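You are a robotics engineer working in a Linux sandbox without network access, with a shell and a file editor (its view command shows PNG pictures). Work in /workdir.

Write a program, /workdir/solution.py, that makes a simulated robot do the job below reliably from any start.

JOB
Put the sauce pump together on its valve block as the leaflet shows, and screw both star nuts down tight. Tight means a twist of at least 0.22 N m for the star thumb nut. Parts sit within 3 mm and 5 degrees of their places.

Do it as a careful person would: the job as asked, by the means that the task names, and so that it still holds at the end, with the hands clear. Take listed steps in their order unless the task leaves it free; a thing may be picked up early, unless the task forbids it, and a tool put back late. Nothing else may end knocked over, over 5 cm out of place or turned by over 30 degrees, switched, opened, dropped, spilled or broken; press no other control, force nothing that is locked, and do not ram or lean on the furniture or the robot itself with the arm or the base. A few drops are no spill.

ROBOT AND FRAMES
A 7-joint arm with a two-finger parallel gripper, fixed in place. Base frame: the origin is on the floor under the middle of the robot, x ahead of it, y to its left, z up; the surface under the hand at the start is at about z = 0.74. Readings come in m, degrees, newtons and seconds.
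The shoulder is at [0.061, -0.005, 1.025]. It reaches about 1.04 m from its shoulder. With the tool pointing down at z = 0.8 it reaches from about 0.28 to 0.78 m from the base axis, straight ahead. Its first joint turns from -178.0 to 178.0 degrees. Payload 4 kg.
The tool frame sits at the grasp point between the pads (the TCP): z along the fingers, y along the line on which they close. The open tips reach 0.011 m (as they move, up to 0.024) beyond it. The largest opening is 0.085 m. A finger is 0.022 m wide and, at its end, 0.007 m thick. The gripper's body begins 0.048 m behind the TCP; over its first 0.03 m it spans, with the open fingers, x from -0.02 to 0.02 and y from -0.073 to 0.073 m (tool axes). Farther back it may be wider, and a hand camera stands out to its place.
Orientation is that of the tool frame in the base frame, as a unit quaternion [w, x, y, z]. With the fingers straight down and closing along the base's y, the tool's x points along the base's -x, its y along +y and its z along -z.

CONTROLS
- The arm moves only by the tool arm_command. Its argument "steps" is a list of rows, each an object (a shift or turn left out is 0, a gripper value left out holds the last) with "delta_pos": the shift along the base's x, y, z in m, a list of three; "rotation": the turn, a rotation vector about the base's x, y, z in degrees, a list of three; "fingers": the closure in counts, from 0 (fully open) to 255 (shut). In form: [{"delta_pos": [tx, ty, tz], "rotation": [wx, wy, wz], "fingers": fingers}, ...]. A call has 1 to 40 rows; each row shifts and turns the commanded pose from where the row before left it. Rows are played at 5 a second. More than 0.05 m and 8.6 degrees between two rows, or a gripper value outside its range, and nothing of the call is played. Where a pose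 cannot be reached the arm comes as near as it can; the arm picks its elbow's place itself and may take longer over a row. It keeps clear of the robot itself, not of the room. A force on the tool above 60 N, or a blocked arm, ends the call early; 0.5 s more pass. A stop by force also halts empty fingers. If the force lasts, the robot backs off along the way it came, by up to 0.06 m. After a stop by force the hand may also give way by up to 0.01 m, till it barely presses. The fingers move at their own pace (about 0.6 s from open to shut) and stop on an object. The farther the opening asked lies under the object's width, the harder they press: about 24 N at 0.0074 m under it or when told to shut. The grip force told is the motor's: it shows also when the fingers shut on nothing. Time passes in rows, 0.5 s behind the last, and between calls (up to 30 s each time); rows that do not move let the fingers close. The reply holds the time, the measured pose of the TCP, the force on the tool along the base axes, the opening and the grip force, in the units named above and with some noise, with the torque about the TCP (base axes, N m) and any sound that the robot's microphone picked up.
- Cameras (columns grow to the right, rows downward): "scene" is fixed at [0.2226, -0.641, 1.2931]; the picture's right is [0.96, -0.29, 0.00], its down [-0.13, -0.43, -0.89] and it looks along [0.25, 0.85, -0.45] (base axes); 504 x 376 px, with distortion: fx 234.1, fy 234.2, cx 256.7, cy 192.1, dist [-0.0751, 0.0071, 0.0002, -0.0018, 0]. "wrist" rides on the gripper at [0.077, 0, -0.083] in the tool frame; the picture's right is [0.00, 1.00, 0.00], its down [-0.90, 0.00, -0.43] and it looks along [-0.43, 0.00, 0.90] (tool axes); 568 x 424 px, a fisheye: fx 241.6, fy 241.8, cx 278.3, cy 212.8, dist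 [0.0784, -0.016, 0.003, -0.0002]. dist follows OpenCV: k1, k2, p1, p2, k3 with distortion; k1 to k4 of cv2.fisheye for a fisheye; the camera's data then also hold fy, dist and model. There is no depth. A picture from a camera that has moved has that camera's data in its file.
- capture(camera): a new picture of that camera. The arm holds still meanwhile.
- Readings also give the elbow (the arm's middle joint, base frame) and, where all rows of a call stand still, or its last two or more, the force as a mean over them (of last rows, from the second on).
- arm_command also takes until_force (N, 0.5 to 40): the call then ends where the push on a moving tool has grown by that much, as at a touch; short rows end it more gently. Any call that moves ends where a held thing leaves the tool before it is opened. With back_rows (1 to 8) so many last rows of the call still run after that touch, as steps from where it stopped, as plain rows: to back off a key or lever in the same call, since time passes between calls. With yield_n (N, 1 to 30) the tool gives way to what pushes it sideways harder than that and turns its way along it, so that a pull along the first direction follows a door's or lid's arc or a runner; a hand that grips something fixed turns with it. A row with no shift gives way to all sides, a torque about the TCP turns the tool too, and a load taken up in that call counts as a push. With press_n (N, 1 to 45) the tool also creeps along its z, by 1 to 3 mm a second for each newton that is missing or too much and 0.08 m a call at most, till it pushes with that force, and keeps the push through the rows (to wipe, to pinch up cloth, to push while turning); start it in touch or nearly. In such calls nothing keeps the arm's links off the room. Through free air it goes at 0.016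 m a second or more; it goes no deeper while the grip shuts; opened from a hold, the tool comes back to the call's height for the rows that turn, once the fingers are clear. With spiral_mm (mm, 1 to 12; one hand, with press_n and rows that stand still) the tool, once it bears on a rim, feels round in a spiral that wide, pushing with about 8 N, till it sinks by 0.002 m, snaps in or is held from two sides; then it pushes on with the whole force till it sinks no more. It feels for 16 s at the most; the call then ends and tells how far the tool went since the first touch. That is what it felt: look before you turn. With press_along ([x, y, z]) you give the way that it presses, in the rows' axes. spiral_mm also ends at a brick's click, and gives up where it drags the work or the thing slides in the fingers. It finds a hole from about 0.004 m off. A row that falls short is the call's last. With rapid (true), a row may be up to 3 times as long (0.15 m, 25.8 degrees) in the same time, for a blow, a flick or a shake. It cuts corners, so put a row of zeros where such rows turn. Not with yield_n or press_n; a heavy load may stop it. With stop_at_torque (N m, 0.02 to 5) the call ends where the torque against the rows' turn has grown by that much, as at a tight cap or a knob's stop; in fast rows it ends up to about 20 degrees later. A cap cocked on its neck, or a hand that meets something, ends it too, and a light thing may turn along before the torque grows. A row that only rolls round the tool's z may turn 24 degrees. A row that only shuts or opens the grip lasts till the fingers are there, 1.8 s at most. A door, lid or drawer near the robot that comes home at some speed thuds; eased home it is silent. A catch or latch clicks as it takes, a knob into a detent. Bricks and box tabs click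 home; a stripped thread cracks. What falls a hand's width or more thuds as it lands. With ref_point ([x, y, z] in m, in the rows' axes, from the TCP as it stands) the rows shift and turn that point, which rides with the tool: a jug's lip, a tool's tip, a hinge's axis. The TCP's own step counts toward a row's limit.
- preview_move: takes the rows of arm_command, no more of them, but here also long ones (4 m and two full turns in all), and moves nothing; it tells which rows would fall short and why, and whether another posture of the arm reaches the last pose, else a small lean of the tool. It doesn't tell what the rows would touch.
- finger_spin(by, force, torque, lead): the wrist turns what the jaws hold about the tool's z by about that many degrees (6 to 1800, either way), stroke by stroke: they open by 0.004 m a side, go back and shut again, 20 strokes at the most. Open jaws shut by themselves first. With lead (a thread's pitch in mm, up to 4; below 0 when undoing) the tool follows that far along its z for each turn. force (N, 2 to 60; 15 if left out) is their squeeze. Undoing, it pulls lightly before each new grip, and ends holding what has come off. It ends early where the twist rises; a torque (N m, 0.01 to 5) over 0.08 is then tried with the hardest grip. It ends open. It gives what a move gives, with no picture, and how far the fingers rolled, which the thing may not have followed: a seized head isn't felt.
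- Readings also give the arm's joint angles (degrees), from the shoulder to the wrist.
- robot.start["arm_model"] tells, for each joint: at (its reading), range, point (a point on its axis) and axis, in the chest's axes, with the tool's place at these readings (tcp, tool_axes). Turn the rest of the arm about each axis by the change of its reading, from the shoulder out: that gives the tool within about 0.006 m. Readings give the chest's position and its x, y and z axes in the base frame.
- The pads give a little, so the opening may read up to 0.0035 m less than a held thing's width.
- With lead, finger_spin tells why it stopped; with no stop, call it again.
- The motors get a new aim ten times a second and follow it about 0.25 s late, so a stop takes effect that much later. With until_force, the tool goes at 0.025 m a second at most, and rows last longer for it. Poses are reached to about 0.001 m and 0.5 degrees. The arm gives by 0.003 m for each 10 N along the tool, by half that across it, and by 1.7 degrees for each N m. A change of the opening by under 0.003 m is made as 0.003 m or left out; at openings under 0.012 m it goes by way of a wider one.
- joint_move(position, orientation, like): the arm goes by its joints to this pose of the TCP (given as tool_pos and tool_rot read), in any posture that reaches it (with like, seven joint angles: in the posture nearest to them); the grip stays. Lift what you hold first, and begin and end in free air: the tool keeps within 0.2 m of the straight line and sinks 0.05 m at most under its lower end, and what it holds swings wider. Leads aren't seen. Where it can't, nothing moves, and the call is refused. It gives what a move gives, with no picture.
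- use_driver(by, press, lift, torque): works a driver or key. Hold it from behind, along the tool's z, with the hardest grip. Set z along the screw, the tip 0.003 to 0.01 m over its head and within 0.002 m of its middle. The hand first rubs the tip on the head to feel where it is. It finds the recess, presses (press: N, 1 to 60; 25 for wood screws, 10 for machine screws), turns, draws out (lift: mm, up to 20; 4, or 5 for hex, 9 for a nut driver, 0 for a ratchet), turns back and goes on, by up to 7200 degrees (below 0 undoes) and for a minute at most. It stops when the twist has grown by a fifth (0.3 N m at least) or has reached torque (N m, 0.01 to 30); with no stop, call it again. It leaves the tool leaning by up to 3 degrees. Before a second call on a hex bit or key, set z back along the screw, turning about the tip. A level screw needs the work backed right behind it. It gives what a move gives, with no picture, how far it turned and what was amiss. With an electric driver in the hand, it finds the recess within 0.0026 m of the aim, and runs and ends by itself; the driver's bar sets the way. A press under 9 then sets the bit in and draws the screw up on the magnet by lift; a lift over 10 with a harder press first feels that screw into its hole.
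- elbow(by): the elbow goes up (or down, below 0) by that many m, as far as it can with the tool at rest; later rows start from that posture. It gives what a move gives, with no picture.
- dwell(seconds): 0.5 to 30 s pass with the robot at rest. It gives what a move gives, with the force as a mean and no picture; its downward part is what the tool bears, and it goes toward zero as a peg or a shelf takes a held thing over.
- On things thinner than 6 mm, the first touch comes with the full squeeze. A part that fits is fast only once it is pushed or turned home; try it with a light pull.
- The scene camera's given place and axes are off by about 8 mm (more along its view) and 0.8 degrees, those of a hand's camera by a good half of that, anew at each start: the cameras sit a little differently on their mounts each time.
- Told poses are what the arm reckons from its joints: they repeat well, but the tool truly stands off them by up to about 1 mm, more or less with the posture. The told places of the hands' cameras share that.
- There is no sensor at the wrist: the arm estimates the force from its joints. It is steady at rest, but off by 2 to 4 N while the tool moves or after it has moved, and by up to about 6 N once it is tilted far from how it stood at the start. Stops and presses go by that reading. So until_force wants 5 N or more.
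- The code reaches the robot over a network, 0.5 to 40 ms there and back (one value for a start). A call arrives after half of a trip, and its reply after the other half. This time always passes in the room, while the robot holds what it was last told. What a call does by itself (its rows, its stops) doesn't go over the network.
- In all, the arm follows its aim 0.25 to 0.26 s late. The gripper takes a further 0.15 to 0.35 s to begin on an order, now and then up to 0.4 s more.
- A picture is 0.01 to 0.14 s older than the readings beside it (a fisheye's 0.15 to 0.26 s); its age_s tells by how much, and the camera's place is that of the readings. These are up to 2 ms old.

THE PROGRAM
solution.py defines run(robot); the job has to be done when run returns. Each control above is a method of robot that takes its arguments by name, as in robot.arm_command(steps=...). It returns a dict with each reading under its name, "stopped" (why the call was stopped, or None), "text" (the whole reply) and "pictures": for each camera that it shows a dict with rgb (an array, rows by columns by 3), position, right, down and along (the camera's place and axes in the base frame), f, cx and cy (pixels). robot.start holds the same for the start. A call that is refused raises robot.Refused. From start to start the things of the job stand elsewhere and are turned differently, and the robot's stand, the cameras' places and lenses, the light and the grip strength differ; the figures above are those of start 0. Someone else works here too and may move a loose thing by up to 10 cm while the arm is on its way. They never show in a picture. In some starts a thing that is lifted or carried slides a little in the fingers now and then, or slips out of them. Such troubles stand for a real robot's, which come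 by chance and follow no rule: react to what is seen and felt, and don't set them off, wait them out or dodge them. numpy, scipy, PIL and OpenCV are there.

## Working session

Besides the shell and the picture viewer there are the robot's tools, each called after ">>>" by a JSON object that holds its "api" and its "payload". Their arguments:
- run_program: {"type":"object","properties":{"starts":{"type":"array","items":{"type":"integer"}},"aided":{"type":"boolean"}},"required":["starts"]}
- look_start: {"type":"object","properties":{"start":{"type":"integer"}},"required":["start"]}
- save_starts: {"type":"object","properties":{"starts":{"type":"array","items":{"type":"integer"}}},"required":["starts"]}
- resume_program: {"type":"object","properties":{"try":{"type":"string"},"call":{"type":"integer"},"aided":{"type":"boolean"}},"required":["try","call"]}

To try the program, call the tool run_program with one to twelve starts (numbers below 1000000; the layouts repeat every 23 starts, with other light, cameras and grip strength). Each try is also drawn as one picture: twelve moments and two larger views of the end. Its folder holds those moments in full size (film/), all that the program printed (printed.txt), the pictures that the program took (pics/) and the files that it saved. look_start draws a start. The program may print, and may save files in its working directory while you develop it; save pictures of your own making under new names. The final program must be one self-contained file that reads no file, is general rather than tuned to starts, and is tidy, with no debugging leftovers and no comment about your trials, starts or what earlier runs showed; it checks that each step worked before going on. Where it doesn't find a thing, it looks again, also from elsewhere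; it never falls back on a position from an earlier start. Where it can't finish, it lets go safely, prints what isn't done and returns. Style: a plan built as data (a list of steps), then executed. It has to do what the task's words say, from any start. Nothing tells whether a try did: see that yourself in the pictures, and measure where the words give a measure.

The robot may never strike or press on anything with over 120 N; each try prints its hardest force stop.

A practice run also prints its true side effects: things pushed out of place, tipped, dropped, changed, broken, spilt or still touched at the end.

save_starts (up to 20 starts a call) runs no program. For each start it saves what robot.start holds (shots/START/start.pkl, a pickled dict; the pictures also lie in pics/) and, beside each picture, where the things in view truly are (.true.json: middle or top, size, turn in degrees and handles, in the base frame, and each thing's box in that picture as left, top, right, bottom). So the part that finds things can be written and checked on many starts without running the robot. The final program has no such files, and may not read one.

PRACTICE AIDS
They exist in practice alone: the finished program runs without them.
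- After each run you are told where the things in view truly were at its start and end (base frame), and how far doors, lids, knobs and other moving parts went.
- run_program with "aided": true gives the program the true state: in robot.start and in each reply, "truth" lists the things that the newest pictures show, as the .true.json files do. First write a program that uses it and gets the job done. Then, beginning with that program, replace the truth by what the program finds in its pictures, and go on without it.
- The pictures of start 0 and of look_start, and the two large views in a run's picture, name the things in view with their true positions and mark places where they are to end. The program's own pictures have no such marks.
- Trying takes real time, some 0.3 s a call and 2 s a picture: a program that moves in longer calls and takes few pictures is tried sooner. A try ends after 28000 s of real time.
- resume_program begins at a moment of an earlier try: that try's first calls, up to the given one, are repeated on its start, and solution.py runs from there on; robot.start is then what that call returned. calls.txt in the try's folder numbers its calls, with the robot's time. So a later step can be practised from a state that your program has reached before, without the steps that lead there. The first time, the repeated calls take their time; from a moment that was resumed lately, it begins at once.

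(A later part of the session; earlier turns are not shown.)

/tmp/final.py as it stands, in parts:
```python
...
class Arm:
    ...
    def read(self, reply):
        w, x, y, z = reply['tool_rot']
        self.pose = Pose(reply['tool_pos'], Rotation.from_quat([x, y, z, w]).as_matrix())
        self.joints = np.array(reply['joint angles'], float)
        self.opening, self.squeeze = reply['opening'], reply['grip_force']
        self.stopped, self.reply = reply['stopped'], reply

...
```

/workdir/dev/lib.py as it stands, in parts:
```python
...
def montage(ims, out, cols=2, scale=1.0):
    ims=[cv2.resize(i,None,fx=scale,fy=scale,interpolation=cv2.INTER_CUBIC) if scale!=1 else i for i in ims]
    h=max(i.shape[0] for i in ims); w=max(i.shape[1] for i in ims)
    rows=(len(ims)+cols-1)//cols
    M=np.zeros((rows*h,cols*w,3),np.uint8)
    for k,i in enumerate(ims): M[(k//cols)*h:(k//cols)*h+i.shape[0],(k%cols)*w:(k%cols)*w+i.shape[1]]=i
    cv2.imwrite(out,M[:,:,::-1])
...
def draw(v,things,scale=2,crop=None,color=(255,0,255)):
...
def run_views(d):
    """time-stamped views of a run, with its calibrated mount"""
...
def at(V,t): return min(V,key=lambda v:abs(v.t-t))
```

```bash
cd /workdir && cat dev/sumlog.py && python3 dev/sumlog.py '025_start*' 12
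```

```text
# sumlog.py RUNGLOB : compact summary of the logs
import sys,glob,re,numpy as np,collections
S=collections.defaultdict(list)
for d in sorted(glob.glob('/workdir/runs/'+sys.argv[1])):
    kind=''; out=[]
    for l in open(d+'/log.txt'):
        l=l.rstrip(); w=l.split()
        if not w: continue
        if len(w)>2 and w[1] in('grasp','seat','aside'): kind=[k for k in('ball','ring','cylinder','piston','yoke','nut') if k in l][0]
        if not re.match(r' *\d+\.\d ',l):
            if not l.startswith('real'): out.append(re.sub(r' mm along the block','',l)[:130])
            else: out.append(' '.join(w[:4]))
            continue
        m=re.search(r'TRUE (\S+) (\S+) (\S+) tilt (\d+) \((\d+)\)',l); T=np.array(m.groups(),float) if m else None
        if w[1]=='hold':
            n=[float(x) for x in re.findall(r'-?\d+\.\d+',l)]; S['hold '+kind].append(n[1])
            if (T is not None and (np.abs(T[:3]).max()>2.4 or (kind!='ball' and min(abs(T[3]-T[4]),abs(180-T[3]-T[4]))>3))) or max(map(abs,n[2:5]))>1.5 or '| B' in l: out.append(kind+l[:150])
        if w[1]=='sighting':
            S['sight '+kind].append(float(w[2]))
            if float(w[2])<0.45 or (T is not None and np.abs(T[:3]).max()>2.6): out.append(kind+l[:150])
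        if w[1]=='left' and '/' in l and kind not in('ball','ring'):
            z=float(w[4].split('/')[0]); S['left '+kind].append(z)
            if z>1.8: out.append(kind+l[:60])
        if w[1] in('spiral','repose','aside','tamped','round'): out.append(kind+l[:80])
        if w[1]=='stop' and 'as much as was asked' not in l: out.append(kind+l[:150])
    print('==',d.split('/')[-1]); last=None
    for o in out[:int(sys.argv[2]) if len(sys.argv)>2 else 14]+out[-2:][max(0,2-(len(out)-(int(sys.argv[2]) if len(sys.argv)>2 else 14))):]:
        if o!=last: print('  ',re.sub(' +',' ',o))
        last=o
print('; '.join('%s %.2f/%.2f/%.2f'%(k,min(v),np.median(v),max(v)) for k,v in sorted(S.items())))
== 025_start69
   cylinder 252.9 sighting 0.39 490 -0.2 -0.6 -0.4/0.2 -0.0 0.0 | TRUE -0.7 -1.6 -0.1 tilt 0 (0)
   The pump is put together and both nuts are tight.
   real 1038 cpu 51
== 025_start70
    98.9 round [824.7 142.7 792.4] bar 0.91 tilt 0 nut 0.78 tilt 0 piston 0.63 til
   ring 193.8 sighting 0.51 357 0.3 -0.2 -0.2/0.0 0.2 0.0 | TRUE 1.0 1.2 6.5 tilt 19 (0)
   ring 196.9 tamped [ 0.1 -0.5 0.5]
   The pump is put together and both nuts are tight.
   real 1076 cpu 70
== 025_start73
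   piston 307.8 hold 0.79 -0.0 -0.0 1.7/-0.1 -0.1 0.0 | 0.80 -0.1 -0.0 1.9/-0.1 -0.1 -0.0 | A TRUE 1.6 -0.0 0.2 tilt 1 (0)
   piston 341.7 aside piston [ 428. -382. 755.2] tilt 90 drop 0.0
   piston 363.4 round [ 428. -382. 755.2] piston 0.72 tilt 100 lacking 0
   piston 399.2 aside piston [452. 238. 784.5] tilt 0 drop 0.0
   The pump is put together and both nuts are tight.
   real 1188 cpu 99
== 025_start74
   ball 108.8 hold 0.85 -1.3 0.1 2.0/-0.0 0.0 0.0 | 0.85 -1.5 0.1 2.2/-0.0 0.0 0.0 | A TRUE 2.4 -1.1 0.6 tilt 0 (32)
   fit the pump cylinder at -58: the pump cylinder is no longer where it was
   cylinder 208.3 round [378.9 400.3 775. ] cylinder 0.58 tilt 0 lacking 0
   The pump is put together and both nuts are tight.
   real 1016 cpu 53
== 025_start76
   cylinder 250.6 aside pump cylinder [-278. -496. 775.] tilt 0 drop 0.4
   nut 541.5 aside star thumb nut [ 222. -372. 750.] tilt 0 drop 0.0
   The pump is put together and both nuts are tight.
   real 1166 cpu 87
== 025_start77
   cylinder 213.8 hold 0.66 -0.0 -0.1 7.4/0.5 -0.5 -0.0 | 0.66 0.0 -0.1 7.3/0.5 -0.6 0.0 | A TRUE -0.4 0.6 6.8 tilt 0 (0)
   cylinder 241.9 hold 0.48 -0.2 0.0 0.2/-0.0 0.6 -0.0 | 0.72 -2.7 -0.0 2.6/-0.1 2.1 -0.0 | B TRUE -2.9 0.5 2.8 tilt 3 (0)
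   yoke 367.7 hold 0.92 -0.2 0.0 5.9/-0.3 0.3 0.0 | 0.92 -0.4 -0.0 6.0/0.1 0.3 0.0 | A TRUE -0.6 -1.3 5.3 tilt 1 (0)
   The pump is put together and both nuts are tight.
   real 1044 cpu 66
== 025_start81
    101.0 round [ 574. -387.8 754.7] nut 0.59 tilt 89 lacking 0
   cylinder 298.9 aside pump cylinder [ 478. -428. 775.] tilt 0 drop 0.0
   piston 405.4 aside piston [ 478. -428. 755.2] tilt 90 drop 0.0
   piston 431.4 round [ 478. -428. 755.2] nut 0.59 tilt 89 piston 0.76 tilt 98 lacking
   piston 467.6 hold 0.84 0.1 0.2 -0.1/0.3 0.2 -0.4 | 0.84 0.2 0.2 -0.4/0.3 0.4 -0.4 | A TRUE 1.5 -0.1 -0.5 tilt 98 (102)
   piston 467.6 aside piston [662. 104. 784.5] tilt 0 drop 0.0
   piston 473.7 hold 0.68 0.0 -0.2 -0.0/-0.3 -0.0 0.5 | 0.71 0.9 -0.3 -2.4/-0.4 -1.9 0.5 | A TRUE 1.2 -1.2 -0.5 tilt 4 (0)
   nut 625.9 aside star thumb nut [ 402. -428. 754.7] tilt 90 drop 0.0
   nut 649.6 round [ 402. -428. 754.7] nut 0.61 tilt 89 lacking 0
   nut 669.3 aside star thumb nut [662. 104. 750.] tilt 0 drop 1.0
   The pump is put together and both nuts are tight.
   real 1307 cpu 120
hold ball 0.51/0.77/0.86; hold cylinder 0.48/0.69/0.87; hold nut 0.53/0.75/0.83; hold piston 0.54/0.79/0.88; hold ring 0.74/0.86/0.93; hold yoke 0.90/0.93/0.96; left cylinder -1.10/-0.50/0.10; left nut -0.20/0.40/0.80; left piston -1.80/-0.60/0.60; left yoke -1.00/-0.80/-0.20; sight ball 0.65/0.69/0.73; sight cylinder 0.39/0.62/0.89; sight nut 0.64/0.73/0.77; sight piston 0.50/0.66/0.72; sight ring 0.51/0.90/0.94; sight yoke 0.85/0.88/0.90
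```

>>> {"api": "run_program", "payload": {"starts": [71,72,75,78,79,80,82], "aided": true}}

```text
start 71: the program ran to its end; ended at 848 s after 354 calls; force stops 0; side effects: none; picture: runs/026_start71/film.png
truly, at the start (base frame, m): valve ball middle [0.484, 0.168, 0.751], turned -87.0 degrees; seal ring middle [0.524, 0.521, 0.76], turned 92.0 degrees; pump cylinder middle [0.439, 0.229, 0.775], turned 9.0 degrees; piston middle [0.725, 0.148, 0.784], turned 76.0 degrees; valve ball middle [0.371, 0.391, 0.751], turned 122.0 degrees; seal ring middle [0.526, 0.446, 0.76], turned 92.0 degrees; pump cylinder middle [0.694, 0.256, 0.775], turned -91.0 degrees; piston middle [0.442, 0.091, 0.784], turned -27.0 degrees; valve ball middle [0.42, 0.53, 0.759], turned -137.0 degrees; seal ring middle [0.528, 0.371, 0.76], turned 92.0 degrees; pump cylinder middle [0.673, 0.073, 0.775], turned 72.0 degrees; piston middle [0.703, -0.023, 0.784], turned -39.0 degrees; yoke bar middle [0.584, -0.227, 0.765], turned 91.0 degrees; star thumb nut middle [0.434, 0.017, 0.75], turned 119.0 degrees; star thumb nut middle [0.846, -0.169, 0.75], turned 106.0 degrees; piston drain board middle [0.542, -0.168, 0.75], turned -87.0 degrees
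truly, at the end (base frame, m): pump cylinder middle [0.595, 0.063, 0.833], turned -20.0 degrees; piston middle [0.595, 0.179, 0.843], turned 76.0 degrees; pump cylinder middle [0.594, 0.121, 0.833], turned -106.0 degrees; piston middle [0.595, 0.063, 0.842], turned -26.0 degrees; pump cylinder middle [0.595, 0.179, 0.833], turned 56.0 degrees; piston middle [0.594, 0.121, 0.842], turned -23.0 degrees; yoke bar middle [0.595, 0.12, 0.875], turned 90.0 degrees; star thumb nut middle [0.595, 0.012, 0.892], turned 41.0 degrees; star thumb nut middle [0.595, 0.228, 0.892], turned 103.0 degrees; seal drain board middle [0.538, 0.447, 0.749], turned -88.0 degrees; leaflet middle [0.889, 0.129, 0.873], turned -80.0 degrees

start 72: the program ran to its end; ended at 868 s after 358 calls; force stops 0; side effects: none; picture: runs/026_start72/film.png
truly, at the start (base frame, m): valve ball middle [0.373, 0.362, 0.751], turned -48.0 degrees; seal ring middle [0.443, 0.595, 0.76], turned 90.0 degrees; pump cylinder middle [0.669, 0.402, 0.775], turned -129.0 degrees; piston middle [0.569, 0.265, 0.784], turned 85.0 degrees; valve ball middle [0.304, 0.522, 0.751], turned 71.0 degrees; seal ring middle [0.443, 0.52, 0.76], turned 90.0 degrees; pump cylinder middle [0.347, 0.299, 0.775], turned 144.0 degrees; piston middle [0.619, 0.231, 0.784], turned -174.0 degrees; valve ball middle [0.286, 0.29, 0.751], turned -159.0 degrees; seal ring middle [0.443, 0.445, 0.76], turned 90.0 degrees; pump cylinder middle [0.378, 0.212, 0.775], turned 120.0 degrees; piston middle [0.269, 0.002, 0.784], turned -113.0 degrees; yoke bar middle [0.598, -0.166, 0.762], turned -1.0 degrees; star thumb nut middle [0.446, 0.248, 0.75], turned 31.0 degrees; star thumb nut middle [0.339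, 0.017, 0.758], turned -60.0 degrees
truly, at the end (base frame, m): pump cylinder middle [0.494, 0.279, 0.833], turned 126.0 degrees; piston middle [0.494, 0.221, 0.843], turned 85.0 degrees; pump cylinder middle [0.495, 0.163, 0.833], turned 114.0 degrees; piston middle [0.495, 0.163, 0.842], turned -174.0 degrees; pump cylinder middle [0.494, 0.221, 0.833], turned 104.0 degrees; piston middle [0.494, 0.278, 0.842], turned -83.0 degrees; yoke bar middle [0.496, 0.22, 0.875], turned 90.0 degrees; star thumb nut middle [0.495, 0.328, 0.892], turned -24.0 degrees; star thumb nut middle [0.495, 0.112, 0.892], turned -122.0 degrees; seal drain board middle [0.455, 0.52, 0.749], turned -90.0 degrees; leaflet middle [0.787, 0.143, 0.873], turned -91.0 degrees

start 75: the program ran to its end; ended at 1088 s after 430 calls; force stops 0; side effects: none; picture: runs/026_start75/film.png
truly, at the start (base frame, m): valve ball middle [0.536, 0.155, 0.751], turned -136.0 degrees; seal ring middle [0.593, 0.495, 0.76], turned 90.0 degrees; pump cylinder middle [0.426, 0.294, 0.775], turned 122.0 degrees; piston middle [0.458, -0.193, 0.792], turned -34.0 degrees; valve ball middle [0.603, 0.125, 0.751], turned -95.0 degrees; seal ring middle [0.593, 0.42, 0.76], turned 90.0 degrees; pump cylinder middle [0.779, 0.411, 0.775], turned -170.0 degrees; piston middle [0.738, 0.042, 0.784], turned 22.0 degrees; valve ball middle [0.586, 0.602, 0.751], turned 22.0 degrees; seal ring middle [0.593, 0.345, 0.76], turned 90.0 degrees; pump cylinder middle [0.738, 0.144, 0.775], turned -53.0 degrees; piston middle [0.543, 0.007, 0.751], turned 20.0 degrees; yoke bar middle [0.551, -0.267, 0.763], turned -94.0 degrees; star thumb nut middle [0.736, -0.022, 0.75], turned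 -166.0 degrees; star thumb nut middle [0.694, -0.223, 0.758], turned -93.0 degrees
truly, at the end (base frame, m): pump cylinder middle [0.645, 0.063, 0.833], turned 61.0 degrees; piston middle [0.645, 0.063, 0.842], turned -4.0 degrees; pump cylinder middle [0.646, 0.178, 0.833], turned -108.0 degrees; piston middle [0.645, 0.12, 0.842], turned 37.0 degrees; pump cylinder middle [0.645, 0.12, 0.833], turned -53.0 degrees; piston middle [0.646, 0.178, 0.842], turned -169.0 degrees; yoke bar middle [0.645, 0.12, 0.875], turned -90.0 degrees; star thumb nut middle [0.645, 0.228, 0.892], turned -148.0 degrees; star thumb nut middle [0.645, 0.012, 0.892], turned -147.0 degrees; seal drain board middle [0.605, 0.42, 0.749], turned -90.0 degrees; leaflet middle [0.914, 0.133, 0.873], turned -82.0 degrees

start 78: the program ran to its end; ended at 893 s after 374 calls; force stops 0; side effects: none; picture: runs/026_start78/film.png
truly, at the start (base frame, m): valve ball middle [0.309, 0.279, 0.751], turned 47.0 degrees; seal ring middle [0.211, 0.557, 0.76], turned 135.0 degrees; pump cylinder middle [0.12, 0.425, 0.775], turned -16.0 degrees; piston middle [0.705, -0.054, 0.792], turned 156.0 degrees; valve ball middle [0.41, 0.714, 0.751], turned -129.0 degrees; seal ring middle [0.264, 0.504, 0.76], turned 135.0 degrees; pump cylinder middle [0.541, 0.416, 0.775], turned 19.0 degrees; piston middle [0.389, 0.249, 0.784], turned 23.0 degrees; valve ball middle [0.5, 0.505, 0.751], turned 29.0 degrees; seal ring middle [0.317, 0.451, 0.76], turned 135.0 degrees; pump cylinder middle [0.191, 0.635, 0.775], turned 90.0 degrees; piston middle [0.55, 0.058, 0.792], turned -124.0 degrees; yoke bar middle [0.641, 0.281, 0.759], turned -49.0 degrees; star thumb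 nut middle [0.828, 0.305, 0.75], turned 102.0 degrees; star thumb nut middle [0.894, 0.044, 0.75], turned -162.0 degrees; piston drain board middle [0.687, 0.088, 0.75], turned -47.0 degrees
truly, at the end (base frame, m): piston middle [0.554, 0.289, 0.842], turned -175.0 degrees; piston middle [0.472, 0.371, 0.842], turned 23.0 degrees; piston middle [0.512, 0.33, 0.842], turned -94.0 degrees; yoke bar middle [0.512, 0.329, 0.875], turned -45.0 degrees; star thumb nut middle [0.589, 0.252, 0.892], turned 81.0 degrees; star thumb nut middle [0.436, 0.405, 0.892], turned -75.0 degrees; seal drain board middle [0.272, 0.513, 0.749], turned -45.0 degrees; leaflet middle [0.693, 0.574, 0.873], turned -45.0 degrees

start 79: the program ran to its end; ended at 610 s after 364 calls; force stops 0; side effects: none; picture: runs/026_start79/film.png
truly, at the start (base frame, m): valve ball middle [0.581, 0.502, 0.751], turned -12.0 degrees; seal ring middle [0.677, 0.409, 0.76], turned 91.0 degrees; pump cylinder middle [0.457, 0.436, 0.775], turned -56.0 degrees; piston middle [0.787, -0.104, 0.784], turned -66.0 degrees; valve ball middle [0.503, 0.037, 0.751], turned -16.0 degrees; seal ring middle [0.678, 0.334, 0.76], turned 91.0 degrees; pump cylinder middle [0.751, 0.105, 0.775], turned -31.0 degrees; piston middle [0.423, -0.035, 0.784], turned -88.0 degrees; valve ball middle [0.491, 0.369, 0.751], turned -140.0 degrees; seal ring middle [0.68, 0.259, 0.76], turned 91.0 degrees; pump cylinder middle [0.571, 0.007, 0.775], turned 28.0 degrees; piston middle [0.505, -0.109, 0.792], turned 35.0 degrees; yoke bar middle [0.6, -0.171, 0.764], turned -78.0 degrees; star thumb nut middle [0.769, -0.162, 0.75], turned -5.0 degrees; star thumb nut middle [0.425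, -0.174, 0.75], turned 26.0 degrees
truly, at the end (base frame, m): pump cylinder middle [0.646, 0.013, 0.833], turned -101.0 degrees; pump cylinder middle [0.645, 0.129, 0.833], turned -15.0 degrees; pump cylinder middle [0.644, 0.071, 0.833], turned 44.0 degrees; piston middle [0.646, 0.013, 0.842], turned 51.0 degrees; yoke bar middle [0.645, 0.07, 0.875], turned -90.0 degrees; star thumb nut middle [0.582, -0.23, 0.758], turned -71.0 degrees; star thumb nut middle [0.645, -0.038, 0.897], turned 44.0 degrees; piston drain board middle [0.605, -0.23, 0.75], turned -90.0 degrees

start 80: the program ran to its end; ended at 1065 s after 460 calls; force stops 0; side effects: none; picture: runs/026_start80/film.png
truly, at the start (base frame, m): valve ball middle [0.519, 0.575, 0.751], turned -96.0 degrees; seal ring middle [0.543, 0.495, 0.76], turned 90.0 degrees; pump cylinder middle [0.534, 0.1, 0.775], turned -170.0 degrees; piston middle [0.4, 0.049, 0.784], turned -116.0 degrees; valve ball middle [0.471, 0.019, 0.751], turned -90.0 degrees; seal ring middle [0.543, 0.42, 0.76], turned 90.0 degrees; pump cylinder middle [0.745, 0.52, 0.775], turned 64.0 degrees; piston middle [0.378, -0.165, 0.784], turned 12.0 degrees; valve ball middle [0.436, 0.386, 0.759], turned 126.0 degrees; seal ring middle [0.543, 0.345, 0.76], turned 90.0 degrees; pump cylinder middle [0.738, 0.256, 0.76], turned -162.0 degrees; piston middle [0.597, -0.392, 0.751], turned 0.0 degrees; yoke bar middle [0.54, -0.18, 0.765], turned -90.0 degrees; star thumb nut middle [0.679, 0.179, 0.75], turned 27.0 degrees; star thumb nut middle [0.76, -0.222, 0.75], turned -21.0 degrees; piston drain board middle [0.555, -0.18, 0.75], turned -90.0 degrees
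truly, at the end (base frame, m): pump cylinder middle [0.595, 0.063, 0.833], turned 143.0 degrees; piston middle [0.595, 0.121, 0.842], turned -116.0 degrees; pump cylinder middle [0.595, 0.121, 0.833], turned 1.0 degrees; piston middle [0.594, 0.063, 0.842], turned 42.0 degrees; pump cylinder middle [0.596, 0.179, 0.833], turned 166.0 degrees; piston middle [0.596, 0.179, 0.843], turned 12.0 degrees; yoke bar middle [0.595, 0.121, 0.875], turned -90.0 degrees; star thumb nut middle [0.595, 0.012, 0.892], turned -76.0 degrees; star thumb nut middle [0.595, 0.228, 0.892], turned 68.0 degrees; leaflet middle [0.858, 0.195, 0.873], turned -97.0 degrees; seal drain board middle [0.555, 0.42, 0.749], turned -90.0 degrees

start 82: the program ran to its end; ended at 1195 s after 617 calls; force stops 0; side effects: none; picture: runs/026_start82/film.png
truly, at the start (base frame, m): valve ball middle [0.116, 0.604, 0.751], turned -26.0 degrees; seal ring middle [0.256, 0.63, 0.76], turned 134.0 degrees; pump cylinder middle [0.556, 0.407, 0.775], turned -110.0 degrees; piston middle [0.72, 0.24, 0.792], turned -43.0 degrees; valve ball middle [0.491, 0.503, 0.751], turned -170.0 degrees; seal ring middle [0.308, 0.576, 0.76], turned 134.0 degrees; pump cylinder middle [0.308, 0.736, 0.783], turned 132.0 degrees; piston middle [0.828, 0.206, 0.792], turned 48.0 degrees; valve ball middle [0.338, 0.369, 0.751], turned -66.0 degrees; seal ring middle [0.36, 0.522, 0.76], turned 134.0 degrees; pump cylinder middle [0.402, 0.249, 0.775], turned -53.0 degrees; piston middle [0.722, 0.082, 0.792], turned -38.0 degrees; yoke bar middle [0.81, -0.012, 0.753], turned -162.0 degrees; star thumb nut middle [0.438, 0.298, 0.75], turned 152.0 degrees; star thumb nut middle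 [0.473, 0.255, 0.75], turned -47.0 degrees
truly, at the end (base frame, m): pump cylinder middle [0.554, 0.287, 0.833], turned -125.0 degrees; piston middle [0.514, 0.328, 0.842], turned -27.0 degrees; pump cylinder middle [0.472, 0.369, 0.833], turned 27.0 degrees; piston middle [0.473, 0.369, 0.842], turned 93.0 degrees; pump cylinder middle [0.513, 0.328, 0.833], turned -54.0 degrees; yoke bar middle [0.513, 0.329, 0.875], turned -45.0 degrees; star thumb nut middle [0.303, 0.394, 0.753], turned 175.0 degrees; star thumb nut middle [0.589, 0.252, 0.897], turned -29.0 degrees; seal drain board middle [0.317, 0.584, 0.749], turned -46.0 degrees
```

```bash
cd /workdir && python3 dev/sumlog.py '026_start*' 10; echo; tail -42 runs/026_start79/log.txt | cut -c1-190
```

```text
== 026_start71
   nut 421.2 aside star thumb nut [ 564. -374. 750.] tilt 0 drop 0.3
   The pump is put together and both nuts are tight.
   real 796 cpu 47
== 026_start72
   nut 441.6 aside star thumb nut [369.6 219.7 750. ] tilt 0 drop 0.0
   The pump is put together and both nuts are tight.
   real 857 cpu 47
== 026_start75
   ball 76.3 hold 0.72 -0.0 0.0 -2.5/0.0 0.0 -0.0 | 0.76 -1.9 0.0 -0.3/0.0 -0.0 -0.0 | A TRUE 1.1 -0.5 -2.5 tilt 1 (0)
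   ring 137.0 stop lag 0.0 stopped in row 6: the held thing left the tool; the commanded pose is now the measured one [0.2, 0.3, -0.5]
   fit the seal ring at -58: the seal ring left the fingers
   ring 160.4 round [593.4 421.1 809.4] ring 0.89 tilt 0 ring 0.91 tilt 0 cylinder 0.76
   ring 172.6 stop lag 0.0 stopped in row 6: the held thing left the tool; the commanded pose is now the measured one [1.4, 0.2, -0.4]
   fit the seal ring at -58: the seal ring left the fingers
   ring 196.8 round [594.1 344.9 810.3] ring 0.91 tilt 0 cylinder 0.72 tilt 0 cylinder 
   piston 403.3 aside piston [522. 120. 755.2] tilt 90 drop 0.0
   piston 426.2 round [522. 120. 755.2] piston 0.74 tilt 99 lacking 0
   piston 458.6 aside piston [ 462. -380. 784.5] tilt 0 drop 0.0
   The pump is put together and both nuts are tight.
   real 981 cpu 107
== 026_start78
   nut 384.4 aside star thumb nut [ 78. 593. 750.] tilt 0 drop 0.0
   nut 481.4 aside star thumb nut [ 78. 593. 750.] tilt 0 drop 0.0
   The pump is put together and both nuts are tight.
   real 899 cpu 63
== 026_start79
   nut 454.0 aside star thumb nut [ 522. -426. 750.] tilt 0 drop 0.0
   nut 456.5 stop lag 0.0 stopped in row 8: the held thing left the tool; the commanded pose is now the measured one [1.3, 0.2, 1.4]
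   fit the star thumb nut at 108: the star thumb nut left the fingers
   nut 470.8 round [ 636.3 -343.5 875.7] nut 0.75 tilt 180 lacking 0
   fit the star thumb nut at 108: no star thumb nut lay so that the hand could take it
   nut 499.7 round [ 565.6 -242.6 758. ] nut 0.79 tilt 180 lacking 0
   fit the star thumb nut at 108: no star thumb nut lay so that the hand could take it
   nut 528.4 round [ 583.1 -221.3 758. ] nut 0.77 tilt 180 lacking 0
   fit the star thumb nut at 108: no star thumb nut lay so that the hand could take it
   nut 546.3 round [ 581.8 -230. 758. ] nut 0.78 tilt 180 lacking 0
   Not done: fit the star thumb nut at 108; screw down the nut at 108 mm; screw down the nut at -108 mm; tighten the nut at -108 mm; 
   real 531 cpu 61
== 026_start80
   cylinder 199.2 hold 0.58 -0.1 0.1 3.5/-0.1 0.1 -0.0 | 0.58 -0.3 0.1 3.8/-0.1 0.2 -0.0 | A TRUE -0.2 -0.1 2.8 tilt 1 (0)
   fit the pump cylinder at 58: the pump cylinder is no longer where it was
   cylinder 256.4 round [737. 256.2 759.1] nut 0.76 tilt 0 cylinder 0.85 tilt 90 lacking 0
   cylinder 270.7 aside pump cylinder [ 512. -376. 760.] tilt 90 drop 0.0
   cylinder 297.1 round [ 512. -376. 760.] bar 0.88 tilt 0 piston 0.74 tilt 99 cylinder 0.
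   cylinder 318.1 aside pump cylinder [ 512. -376. 775.] tilt 0 drop 0.0
   piston 428.1 aside piston [ 564. -376. 755.2] tilt 90 drop 0.0
   piston 451.2 round [ 564. -376. 755.2] bar 0.88 tilt 0 piston 0.77 tilt 99 lacking 
   piston 481.1 aside piston [472. 120. 784.5] tilt 0 drop 0.0
   piston 487.8 hold 0.70 0.0 0.1 0.0/0.0 -0.4 -0.1 | 0.71 0.5 0.0 -1.2/-0.0 -3.1 0.0 | A TRUE 0.8 0.6 0.4 tilt 4 (0)
   The pump is put together and both nuts are tight.
   real 1001 cpu 102
== 026_start82
   piston 279.6 hold 0.61 0.0 0.0 -2.6/0.0 0.1 -0.0 | 0.61 0.0 0.0 -2.6/-0.0 0.1 -0.0 | A TRUE 0.9 -0.5 -0.4 tilt 0 (1)
   piston 283.2 hold 0.79 0.0 0.0 1.6/0.1 0.8 0.0 | 0.79 -0.3 0.1 1.9/0.2 1.4 -0.0 | A TRUE 2.0 -0.2 2.7 tilt 1 (0)
   piston 332.0 stop lag 0.0 stopped in row 12: the held thing left the tool; the commanded pose is now the measured one [0.9, 2.7, -0.9]
   fit the piston at 58: the piston left the fingers
   piston 348.7 sighting -0.05 212 0.5 -0.3 -0.0/-0.2 0.2 0.0 | TRUE 42.8 -41.9 0.4 tilt 0 (0)
   piston 348.7 round [ 572.5 355.1 1010.6] nut 0.69 tilt 0 nut 0.69 tilt 0 piston 0.80 
   nut 414.9 aside star thumb nut [ 64.4 559.1 750. ] tilt 0 drop 0.0
   nut 518.5 aside star thumb nut [192.4 419.1 750. ] tilt 0 drop 1.7
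   nut 521.2 stop lag 0.0 stopped in row 10: the held thing left the tool; the commanded pose is now the measured one [0.7, 0.4, 2.0]
   fit the star thumb nut at 108: the star thumb nut left the fingers
   Not done: fit the star thumb nut at 108; screw down the nut at 108 mm; screw down the nut at -108 mm; tighten the nut at -108 mm; 
   real 1007 cpu 180
hold ball 0.08/0.74/0.86; hold cylinder 0.50/0.67/0.90; hold nut 0.35/0.73/0.84; hold piston 0.61/0.81/0.87; hold ring 0.73/0.82/0.93; hold yoke 0.91/0.93/0.95; left cylinder -1.30/-0.60/1.40; left nut -0.70/0.30/0.70; left piston -1.80/-0.10/1.70; left yoke -1.40/-0.50/0.50; sight ball 0.64/0.68/0.73; sight cylinder 0.49/0.59/0.67; sight nut 0.03/0.72/0.81; sight piston -0.05/0.64/0.71; sight ring 0.82/0.90/0.94; sight yoke 0.83/0.86/0.89

 369.3    closed 29.2 34.5 off 0.0 -0.0 -0.2/-0.0 -0.2 -0.0 |
 369.3    taken 0.70 -0.3 0.1 -0.3/0.0 0.0 0.2 | TRUE 0.6 -0.1 0.1 tilt 1 (0)
 371.1    hold 0.76 -0.0 0.1 0.1/-0.1 0.0 0.0 | 0.76 -0.2 0.1 0.3/-0.1 -0.3 0.0 | A TRUE 1.1 0.0 0.3 tilt 1 (0)
 371.1 seat star thumb nut cost 0.0 drop 0.0
 374.6    hold 0.61 -0.0 0.1 -0.1/-0.1 0.1 -0.0 | 0.62 -0.2 0.0 0.2/-0.1 0.5 0.0 | A TRUE 0.9 -0.3 -0.6 tilt 1 (0)
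 374.6    block 0.1 0.4 0.1/0.0 0.0 -0.0 | 0.76 366
 379.3    stop lag 2.6 stopped in row 3: the force on the tool changed by as much as was asked; the commanded pose now lies on the row's line, as far along as the tool got [0.1, -0.4, 0.2]
 379.3    left -0.2 0.5 -0.1/-0.3 -0.2 -0.3 | [0.1, -0.4, 0.2] [0.15, -0.06, -0.11]
 440.0    spin 720.0 None [ 0.3 -0.1  0.6] -59.9 open 44
 441.3    sighting 0.75 272 -0.0 0.3 1.3/-0.0 -0.0 -0.6 | TRUE 0.5 -0.4 0.5 tilt 0 (0)
 441.3 grasp star thumb nut [ 768.3 -161.3  750. ] tilt 0 cost 13.1 slant 8 grip 0 open 47
 445.3    watch star thumb nut True 0.78 (0.71) -0.4 -0.1 0.0/-0.0 -0.0 0.0 | TRUE 1.0 -0.6 -0.0 tilt 0 (0)
 445.3 grasp star thumb nut [ 768.  -161.4  750. ] tilt 0 cost 12.5 slant 8 grip 0 open 47
 447.6    watch star thumb nut True 0.72 (0.71) -0.2 -0.3 -0.0/-0.0 0.0 0.2 | TRUE 1.3 -0.3 -0.0 tilt 0 (0)
 452.2    closed 29.2 35.1 off -0.2 0.2 -0.2/-0.2 -0.0 -0.3 |
 452.2    taken 0.56 0.4 0.2 -0.1/0.1 0.1 0.6 | TRUE 1.2 0.0 0.1 tilt 0 (0)
 454.0    hold 0.76 -0.0 0.1 0.3/0.1 0.1 -0.1 | 0.74 0.4 0.1 -0.1/0.1 2.6 -0.1 | A TRUE 1.0 0.0 0.1 tilt 0 (0)
 454.0 aside star thumb nut [ 522. -426.  750.] tilt 0 drop 0.0
 456.5    stop lag 0.0 stopped in row 8: the held thing left the tool; the commanded pose is now the measured one [1.3, 0.2, 1.4]
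fit the star thumb nut at 108 mm along the block: the star thumb nut left the fingers
 470.8 round [ 636.3 -343.5  875.7] nut 0.75 tilt 180 lacking 0
 470.8 shove star thumb nut [ 631.5 -280.3  775.2] [-34.6  20.    0. ] slant 0
 473.4    watch star thumb nut True 0.72 (0.75) -0.1 -0.3 0.0/0.0 0.0 -0.0 | TRUE 0.8 -0.4 -0.0 tilt 180 (180)
fit the star thumb nut at 108 mm along the block: no star thumb nut lay so that the hand could take it
 499.7 round [ 565.6 -242.6  758. ] nut 0.79 tilt 180 lacking 0
 499.7 shove star thumb nut [ 560.5 -283.4  775.2] [10.3 28.2  0. ] slant 0
 502.6    watch star thumb nut True 0.86 (0.79) 0.1 0.2 -0.0/0.0 0.0 0.1 | TRUE 0.2 -0.5 0.0 tilt 180 (180)
fit the star thumb nut at 108 mm along the block: no star thumb nut lay so that the hand could take it
 528.4 round [ 583.1 -221.3  758. ] nut 0.77 tilt 180 lacking 0
fit the star thumb nut at 108 mm along the block: no star thumb nut lay so that the hand could take it
 546.3 round [ 581.8 -230.   758. ] nut 0.78 tilt 180 lacking 0
fit the star thumb nut at 108 mm along the block: no star thumb nut lay so that the hand could take it
 564.2 round [ 582.  -229.9  758. ] nut 0.79 tilt 180 lacking 0
fit the star thumb nut at 108 mm along the block: no star thumb nut lay so that the hand could take it
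 582.1    stop lag 0.0  [0.3, 0.8, 0.6]
 582.1    repose [-28.5  45.4  -9.3  74.5   7.9  60.7  94.1] [-24.  45.   0.  75.   0.  59. 100.]
 588.7 round [ 581.7 -229.9  758. ] nut 0.78 tilt 180 lacking 0
fit the star thumb nut at 108 mm along the block: no star thumb nut lay so that the hand could take it
 606.6 round [ 581.9 -229.9  758. ] nut 0.79 tilt 180 lacking 0
fit the star thumb nut at 108 mm along the block: no star thumb nut lay so that the hand could take it
Not done: fit the star thumb nut at 108 mm along the block; screw down the nut at 108 mm; screw down the nut at -108 mm; tighten the nut at -108 mm; tighten the nut at 108 mm; tighten the nu
real 531 cpu 61 {'capture': 128, 'arm_command': 289, 'finger_spin': 39, 'joint_move': 1} t0 1798177208
```

```bash
cd /workdir && awk '$1>515 || $1 ~ /fit|Not/' runs/026_start82/log.txt | cut -c1-170 | grep -v "watch\|taken\|closed" | head -70
```

```text
fit the piston at 58 mm along the block: the piston left the fingers
 518.5    hold 0.65 -0.1 0.0 -0.1/0.0 0.1 -0.0 | 0.65 0.6 0.0 -0.9/0.0 0.3 -0.0 | A TRUE 1.3 -0.7 0.0 tilt 0 (0)
 518.5 aside star thumb nut [192.4 419.1 750. ] tilt 0 drop 1.7
 521.2    stop lag 0.0 stopped in row 10: the held thing left the tool; the commanded pose is now the measured one [0.7, 0.4, 2.0]
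fit the star thumb nut at 108 mm along the block: the star thumb nut left the fingers
 538.2 round [267.9 402.7 919.9]  lacking 1
 555.2    sighting 0.03 569 -0.1 -0.0 6.2/-0.1 0.0 28.5 | TRUE -132.9 -11.3 -146.1 tilt 55 (0)
 555.2 round [512.3 328.9 740.1]  lacking 1
 587.0 survey nut 0.43
 613.3 round [301.1 392.  750. ]  lacking 1
fit the star thumb nut at 108 mm along the block: no star thumb nut lay so that the hand could take it
 631.9 round [301.2 392.  849.8]  lacking 1
 649.0    sighting 0.05 582 0.0 0.1 7.0/-0.0 0.0 32.7 | TRUE -132.9 -11.3 -146.1 tilt 55 (0)
 649.0 round [512.3 328.9 740.1]  lacking 1
 678.2 survey nut 0.36
 709.4 round [300.9 392.  750. ]  lacking 1
fit the star thumb nut at 108 mm along the block: no star thumb nut lay so that the hand could take it
 728.0 round [301.1 392.2 849.4]  lacking 1
 745.2    sighting 0.04 575 0.1 0.3 6.6/-0.1 0.1 28.0 | TRUE -132.9 -11.3 -146.1 tilt 55 (0)
 745.2 round [512.3 328.9 740.1]  lacking 1
 780.0 survey nut 0.36
 815.1 round [300.5 393.  750. ]  lacking 1
fit the star thumb nut at 108 mm along the block: no star thumb nut lay so that the hand could take it
 834.4 round [300.1 393.9 849.2]  lacking 1
 852.1    sighting 0.05 583 0.2 0.2 6.5/-0.1 0.0 30.0 | TRUE -132.9 -11.3 -146.1 tilt 55 (0)
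 852.1 round [512.3 328.9 740.1]  lacking 1
 884.3 survey nut 0.43
 906.9 round [301.  392.2 750. ]  lacking 1
fit the star thumb nut at 108 mm along the block: no star thumb nut lay so that the hand could take it
 925.1 round [300.1 393.5 849.5]  lacking 1
 941.9    sighting 0.04 587 0.1 0.5 6.3/-0.1 0.0 29.3 | TRUE -132.9 -11.3 -146.1 tilt 55 (0)
 941.9 round [512.3 328.9 740.1]  lacking 1
 970.7 survey nut 0.36
 997.7 round [301.2 392.1 750. ]  lacking 1
fit the star thumb nut at 108 mm along the block: no star thumb nut lay so that the hand could take it
1015.8 round [299.9 393.  851.1]  lacking 1
1032.4    sighting 0.03 595 0.3 0.4 6.6/-0.1 0.1 30.6 | TRUE -132.9 -11.3 -146.1 tilt 55 (0)
1032.4 round [512.3 328.9 740.1]  lacking 1
1066.0 survey nut 0.36
1096.1 round [300.7 392.3 750. ]  lacking 1
fit the star thumb nut at 108 mm along the block: no star thumb nut lay so that the hand could take it
1114.5 round [298.3 394.2 851.1]  lacking 1
1131.6    sighting 0.03 596 0.1 0.1 6.6/-0.0 0.1 28.4 | TRUE -132.9 -11.3 -146.1 tilt 55 (0)
1131.6 round [512.3 328.9 740.1]  lacking 1
1163.7 survey nut 0.42
1190.4 round [301.3 392.1 750. ]  lacking 1
fit the star thumb nut at 108 mm along the block: no star thumb nut lay so that the hand could take it
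Not done: fit the star thumb nut at 108 mm along the block; screw down the nut at 108 mm; screw down the nut at -108 mm; tighten the nut at -108 mm; tighten the nut at 10
real 1007 cpu 180 {'capture': 242, 'arm_command': 536, 'finger_spin': 35} t0 1798177150
```

```bash
cd /workdir && grep -H "left the fingers" runs/*/log.txt | sed 's/ mm along the block//' | cut -c1-120; cat dev/lib.py; cat dev/test_find.py
```

```text
runs/011_start23/log.txt:fit the seal ring -58 mm from the middle of the block: the seal ring left the fingers
runs/011_start24/log.txt:fit the seal ring -58 mm from the middle of the block: the seal ring left the fingers
runs/011_start24/log.txt:fit the seal ring -58 mm from the middle of the block: the seal ring left the fingers
runs/011_start24/log.txt:fit the seal ring -58 mm from the middle of the block: the seal ring left the fingers
runs/011_start24/log.txt:fit the seal ring -58 mm from the middle of the block: the seal ring left the fingers
runs/011_start24/log.txt:fit the seal ring -58 mm from the middle of the block: the seal ring left the fingers
runs/011_start24/log.txt:fit the seal ring -58 mm from the middle of the block: the seal ring left the fingers
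runs/011_start25/log.txt:fit the seal ring -58 mm from the middle of the block: the seal ring left the fingers
runs/011_start25/log.txt:fit the seal ring -58 mm from the middle of the block: the seal ring left the fingers
runs/011_start25/log.txt:fit the seal ring -58 mm from the middle of the block: the seal ring left the fingers
runs/011_start25/log.txt:fit the seal ring -58 mm from the middle of the block: the seal ring left the fingers
runs/011_start26/log.txt:fit the seal ring -58 mm from the middle of the block: the seal ring left the fingers
runs/011_start26/log.txt:fit the seal ring -58 mm from the middle of the block: the seal ring left the fingers
runs/011_start26/log.txt:fit the seal ring 0 mm from the middle of the block: the seal ring left the fingers
runs/011_start26/log.txt:fit the seal ring 0 mm from the middle of the block: the seal ring left the fingers
runs/011_start26/log.txt:fit the seal ring 0 mm from the middle of the block: the seal ring left the fingers
runs/011_start26/log.txt:fit the seal ring 0 mm from the middle of the block: the seal ring left the fingers
runs/012_start23/log.txt:fit the seal ring 0 mm from the middle of the block: the seal ring left the fingers
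runs/012_start23/log.txt:fit the seal ring 0 mm from the middle of the block: the seal ring left the fingers
runs/012_start23/log.txt:fit the seal ring 0 mm from the middle of the block: the seal ring left the fingers
runs/012_start23/log.txt:fit the seal ring 0 mm from the middle of the block: the seal ring left the fingers
runs/012_start23/log.txt:fit the seal ring 58 mm from the middle of the block: the seal ring left the fingers
runs/012_start24/log.txt:fit the seal ring -58 mm from the middle of the block: the seal ring left the fingers
runs/012_start24/log.txt:fit the seal ring 0 mm from the middle of the block: the seal ring left the fingers
runs/012_start24/log.txt:fit the seal ring 0 mm from the middle of the block: the seal ring left the fingers
runs/012_start24/log.txt:fit the seal ring 0 mm from the middle of the block: the seal ring left the fingers
runs/012_start24/log.txt:fit the seal ring 58 mm from the middle of the block: the seal ring left the fingers
runs/012_start24/log.txt:fit the seal ring 58 mm from the middle of the block: the seal ring left the fingers
runs/012_start25/log.txt:fit the seal ring 0 mm from the middle of the block: the seal ring left the fingers
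runs/012_start25/log.txt:fit the seal ring 0 mm from the middle of the block: the seal ring left the fingers
runs/012_start25/log.txt:fit the seal ring 0 mm from the middle of the block: the seal ring left the fingers
runs/012_start25/log.txt:fit the star thumb nut 108 mm from the middle of the block: the star thumb nut left the fingers
runs/012_start25/log.txt:fit the star thumb nut 108 mm from the middle of the block: the star thumb nut left the fingers
runs/012_start26/log.txt:fit the seal ring -58 mm from the middle of the block: the seal ring left the fingers
runs/012_start26/log.txt:fit the seal ring -58 mm from the middle of the block: the seal ring left the fingers
runs/012_start26/log.txt:fit the seal ring -58 mm from the middle of the block: the seal ring left the fingers
runs/012_start26/log.txt:fit the seal ring -58 mm from the middle of the block: the seal ring left the fingers
runs/012_start26/log.txt:fit the seal ring -58 mm from the middle of the block: the seal ring left the fingers
runs/012_start26/log.txt:fit the seal ring -58 mm from the middle of the block: the seal ring left the fingers
runs/013_start23/log.txt:fit the seal ring 58 mm from the middle of the block: the seal ring left the fingers
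runs/013_start26/log.txt:fit the seal ring 58 mm from the middle of the block: the seal ring left the fingers
runs/013_start28/log.txt:fit the seal ring 0 mm from the middle of the block: the seal ring left the fingers
runs/013_start28/log.txt:fit the pump cylinder 58 mm from the middle of the block: the pump cylinder left the fingers
runs/013_start29/log.txt:fit the seal ring 58 mm from the middle of the block: the seal ring left the fingers
runs/013_start31/log.txt:fit the piston 0 mm from the middle of the block: the piston left the fingers
runs/014_start28/log.txt:fit the pump cylinder at -58: the pump cylinder left the fingers
runs/014_start28/log.txt:fit the star thumb nut at 108: the star thumb nut left the fingers
runs/014_start28/log.txt:fit the star thumb nut at 108: the star thumb nut left the fingers
runs/014_start29/log.txt:fit the seal ring at 58: the seal ring left the fingers
runs/014_start31/log.txt:fit the pump cylinder at 0: the pump cylinder left the fingers
runs/014_start31/log.txt:fit the pump cylinder at 58: the pump cylinder left the fingers
runs/019_start47/log.txt:fit the star thumb nut at -108: the star thumb nut left the fingers
runs/021_start52/log.txt:fit the piston at 0: the piston left the fingers
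runs/021_start53/log.txt:fit the pump cylinder at 0: the pump cylinder left the fingers
runs/021_start65/log.txt:fit the piston at 0: the piston left the fingers
runs/021_start67/log.txt:fit the piston at 58: the piston left the fingers
runs/026_start75/log.txt:fit the seal ring at -58: the seal ring left the fingers
runs/026_start75/log.txt:fit the seal ring at -58: the seal ring left the fingers
runs/026_start75/log.txt:fit the piston at 58: the piston left the fingers
runs/026_start79/log.txt:fit the star thumb nut at 108: the star thumb nut left the fingers
runs/026_start82/log.txt:fit the piston at 58: the piston left the fingers
runs/026_start82/log.txt:fit the star thumb nut at 108: the star thumb nut left the fingers
import glob, pickle, sys, os, time, json
_src = ''.join(open(f).read() for f in sorted(glob.glob('/workdir/src/*.py')))
open('/tmp/_all.py','w').write(_src)
exec(compile(_src, '/tmp/_all.py', 'exec'))
np.set_printoptions(suppress=True, precision=4, linewidth=200)
def load(f): return pickle.load(open(f, 'rb'))
def montage(ims, out, cols=2, scale=1.0):
    ims=[cv2.resize(i,None,fx=scale,fy=scale,interpolation=cv2.INTER_CUBIC) if scale!=1 else i for i in ims]
    h=max(i.shape[0] for i in ims); w=max(i.shape[1] for i in ims)
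    rows=(len(ims)+cols-1)//cols
    M=np.zeros((rows*h,cols*w,3),np.uint8)
    for k,i in enumerate(ims): M[(k//cols)*h:(k//cols)*h+i.shape[0],(k%cols)*w:(k%cols)*w+i.shape[1]]=i
    cv2.imwrite(out,M[:,:,::-1])
def records(d):
    out=[]
    with open(d+'/rec.pkl','rb') as f:
        while True:
            try: r=pickle.load(f)
            except Exception: break
            for p in (r[2].get('pictures') or {}).values():
                if p['rgb'].ndim<3: p['rgb']=cv2.imdecode(p['rgb'],cv2.IMREAD_UNCHANGED)
            out.append(r)
    return out
def rpose(rep):
    w,x,y,z=rep['tool_rot']; return Pose(rep['tool_pos'],Rotation.from_quat([x,y,z,w]).as_matrix())
def recviews(d,mount=None):
    V=[]
    for name,kw,rep in records(d):
        mount=mount or Mount(rpose(rep).inverse()@told_pose(rep['pictures']['wrist']))
        if 'tool_rot' in rep: last=rep
        if rep.get('pictures') and 'wrist' in rep['pictures']:
            v=View(rep['pictures']['wrist'],mount,rpose(last),last['opening']); v.truth=rep.get('truth'); V.append(v)
    return V
def surveydir(s): return glob.glob('/workdir/runs/00[789]_start%d'%s)[0]
def alltruth(V):
    T={}
    for v in V:
        for t in v.truth or []: T[(t['name'],tuple(t['centre']))]=t
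    return list(T.values())
def draw(v,things,scale=2,crop=None,color=(255,0,255)):
    im=cv2.resize(v.rgb,None,fx=scale,fy=scale,interpolation=cv2.INTER_CUBIC)
    for t in things:
        for p in visible_edges(t,v,things)[1]: cv2.circle(im,tuple(np.round(((p+.5)*scale-.5)*8).astype(int)),6,color,-1,cv2.LINE_AA,3)
    if crop is not None:
        c=v.project(np.array(crop[0],float)); r=crop[1]
        x,y=[int(np.clip(c[k]-r[k],0,v.size[k]-2*r[k])*scale) for k in (0,1)]
        im=im[y:y+int(2*r[1]*scale),x:x+int(2*r[0]*scale)]
    return im
KINDS={k.name:k for k in (BLOCK,SEAL_BOARD,PISTON_BOARD,LEAFLET)+PARTS}
def cached_scene(s,parts=True):
    V=recviews(surveydir(s)); e,o,T=load('/workdir/dev/scenes/%d.pkl'%s); m=V[0].mount; m.error=Pose(*e)
    sc=Scene.__new__(Scene); sc.mount=m; sc.outline=o; T=[Thing(KINDS[n],Pose(p,R)) for n,p,R in T]
    low,high=o.min(0),o.max(0); sc.plan,sc.fine=Grid(low-.03,high+.03,4*MM),Grid(low-.3,high+.3,2*MM)
    sc.block,sc.fixtures,sc.parts=T[0],T[:4],T[4:] if parts else []; sc.ground=Relief(sc.fine,sc.fixtures)
    return sc,V
import re
def run_views(d):
    """time-stamped views of a run, with its calibrated mount"""
    V=[];mount=None
    for name,kw,rep in records(d):
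        mount=mount or Mount(rpose(rep).inverse()@told_pose(rep['pictures']['wrist']))
        if 'tool_rot' in rep: last=rep
        if name=='capture':
            v=View(rep['pictures']['wrist'],mount,rpose(last),last['opening']); v.t=last['time_s']; v.truth=rep.get('truth'); v.opening=last['opening']; V.append(v)
    l=[l for l in open(d+'/log.txt') if ' after ' in l][0]; n=[float(x) for x in re.findall(r'-?\d+\.?\d*',l)]
    mount.error=Pose().nudged(np.r_[np.array(n[1:4])*MM,np.radians(n[4:7])])
    for v in V: v.block=Pose(np.array(n[7:10])*MM,turn(Z,n[10]))
    return V
def at(V,t): return min(V,key=lambda v:abs(v.t-t))
exec(open('/workdir/dev/lib.py').read())
cv2.setNumThreads(1)
for s in map(int,sys.argv[1:]):
    t0=time.time()
    V=recviews(surveydir(s)); m=V[0].mount; T=alltruth(V)
    sc=Scene(V,m); t1=time.time(); line=''
    L=[t for t in T if t['name']=='leaflet']
    le=min([np.linalg.norm(t['centre'][:2]-sc.fixtures[3].pose.p[:2]) for t in L]+[9])*1000
    bad=''
    for kind in PARTS:
        F=sc.find(kind,V,len(kind.places)); sc.parts+=F
        tt=[t for t in T if t['name']==kind.name]; E=[]
        for f in F:
            t=min(tt,key=lambda t:np.linalg.norm(t['centre']-f.pose.p)); e=(f.pose.p-t['centre'])*1000; dt=angle(f.pose.axis,Z)-t['tilt']
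            E.append(np.linalg.norm(e))
            if E[-1]>4 or (abs(dt)>4 and kind is not BALL): bad+='\n     %s at %s err %s tilt %.0f vs %d score %.2f'%(kind.name,f.pose.p.round(3),e.round(1),angle(f.pose.axis,Z),t['tilt'],f.score)
        if len(F)<len(kind.places): bad+='\n     MISSING '+kind.name
        line+=' %s %.2f'%(kind.name.split()[-1][:3],min([f.score for f in F]+[9]))
    print(s,'leaf %.2f %.0fmm'%(sc.fixtures[3].score,le),line,'%.0f+%.0fs'%(t1-t0,time.time()-t1),bad,flush=True)
    pickle.dump(((m.error.p,m.error.R),sc.outline,[(t.kind.name,t.pose.p,t.pose.R) for t in sc.things]),open('/workdir/dev/scenes/%d.pkl'%s,'wb'))
```

```bash
cd /workdir && cat > /tmp/v.py <<'EOF'
exec(open('/workdir/dev/lib.py').read())
ims=[]
for d,t,p in (('runs/026_start79',470.8,(0.612,-0.269,0.758)),('runs/026_start82',613.3,(0.303,0.394,0.753))):
    V=run_views(d); k=V.index(at(V,t))
    for v in V[k-3:k+1]:
        if v.t>t-16 and v.t<t+1:
            print(v.t,[(x['centre'],x['tilt']) for x in v.truth if 'nut' in x['name']])
            ims.append(draw(v,[],4,(p,(50,40))))
montage(ims,'/workdir/view/a.png',3)
EOF
python3 /tmp/v.py
```

```text
462.8 [([0.601, -0.263, 0.758], 180), ([0.645, -0.038, 0.897], 0)]
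466.8 [([0.601, -0.263, 0.758], 180), ([0.645, -0.038, 0.897], 0)]
470.8 [([0.601, -0.263, 0.758], 180), ([0.645, -0.038, 0.897], 0)]
605.3 [([0.303, 0.394, 0.753], 55), ([0.589, 0.252, 0.897], 0)]
609.3 [([0.303, 0.394, 0.753], 55), ([0.589, 0.252, 0.897], 0)]
613.3 [([0.303, 0.394, 0.753], 55), ([0.589, 0.252, 0.897], 0)]
```

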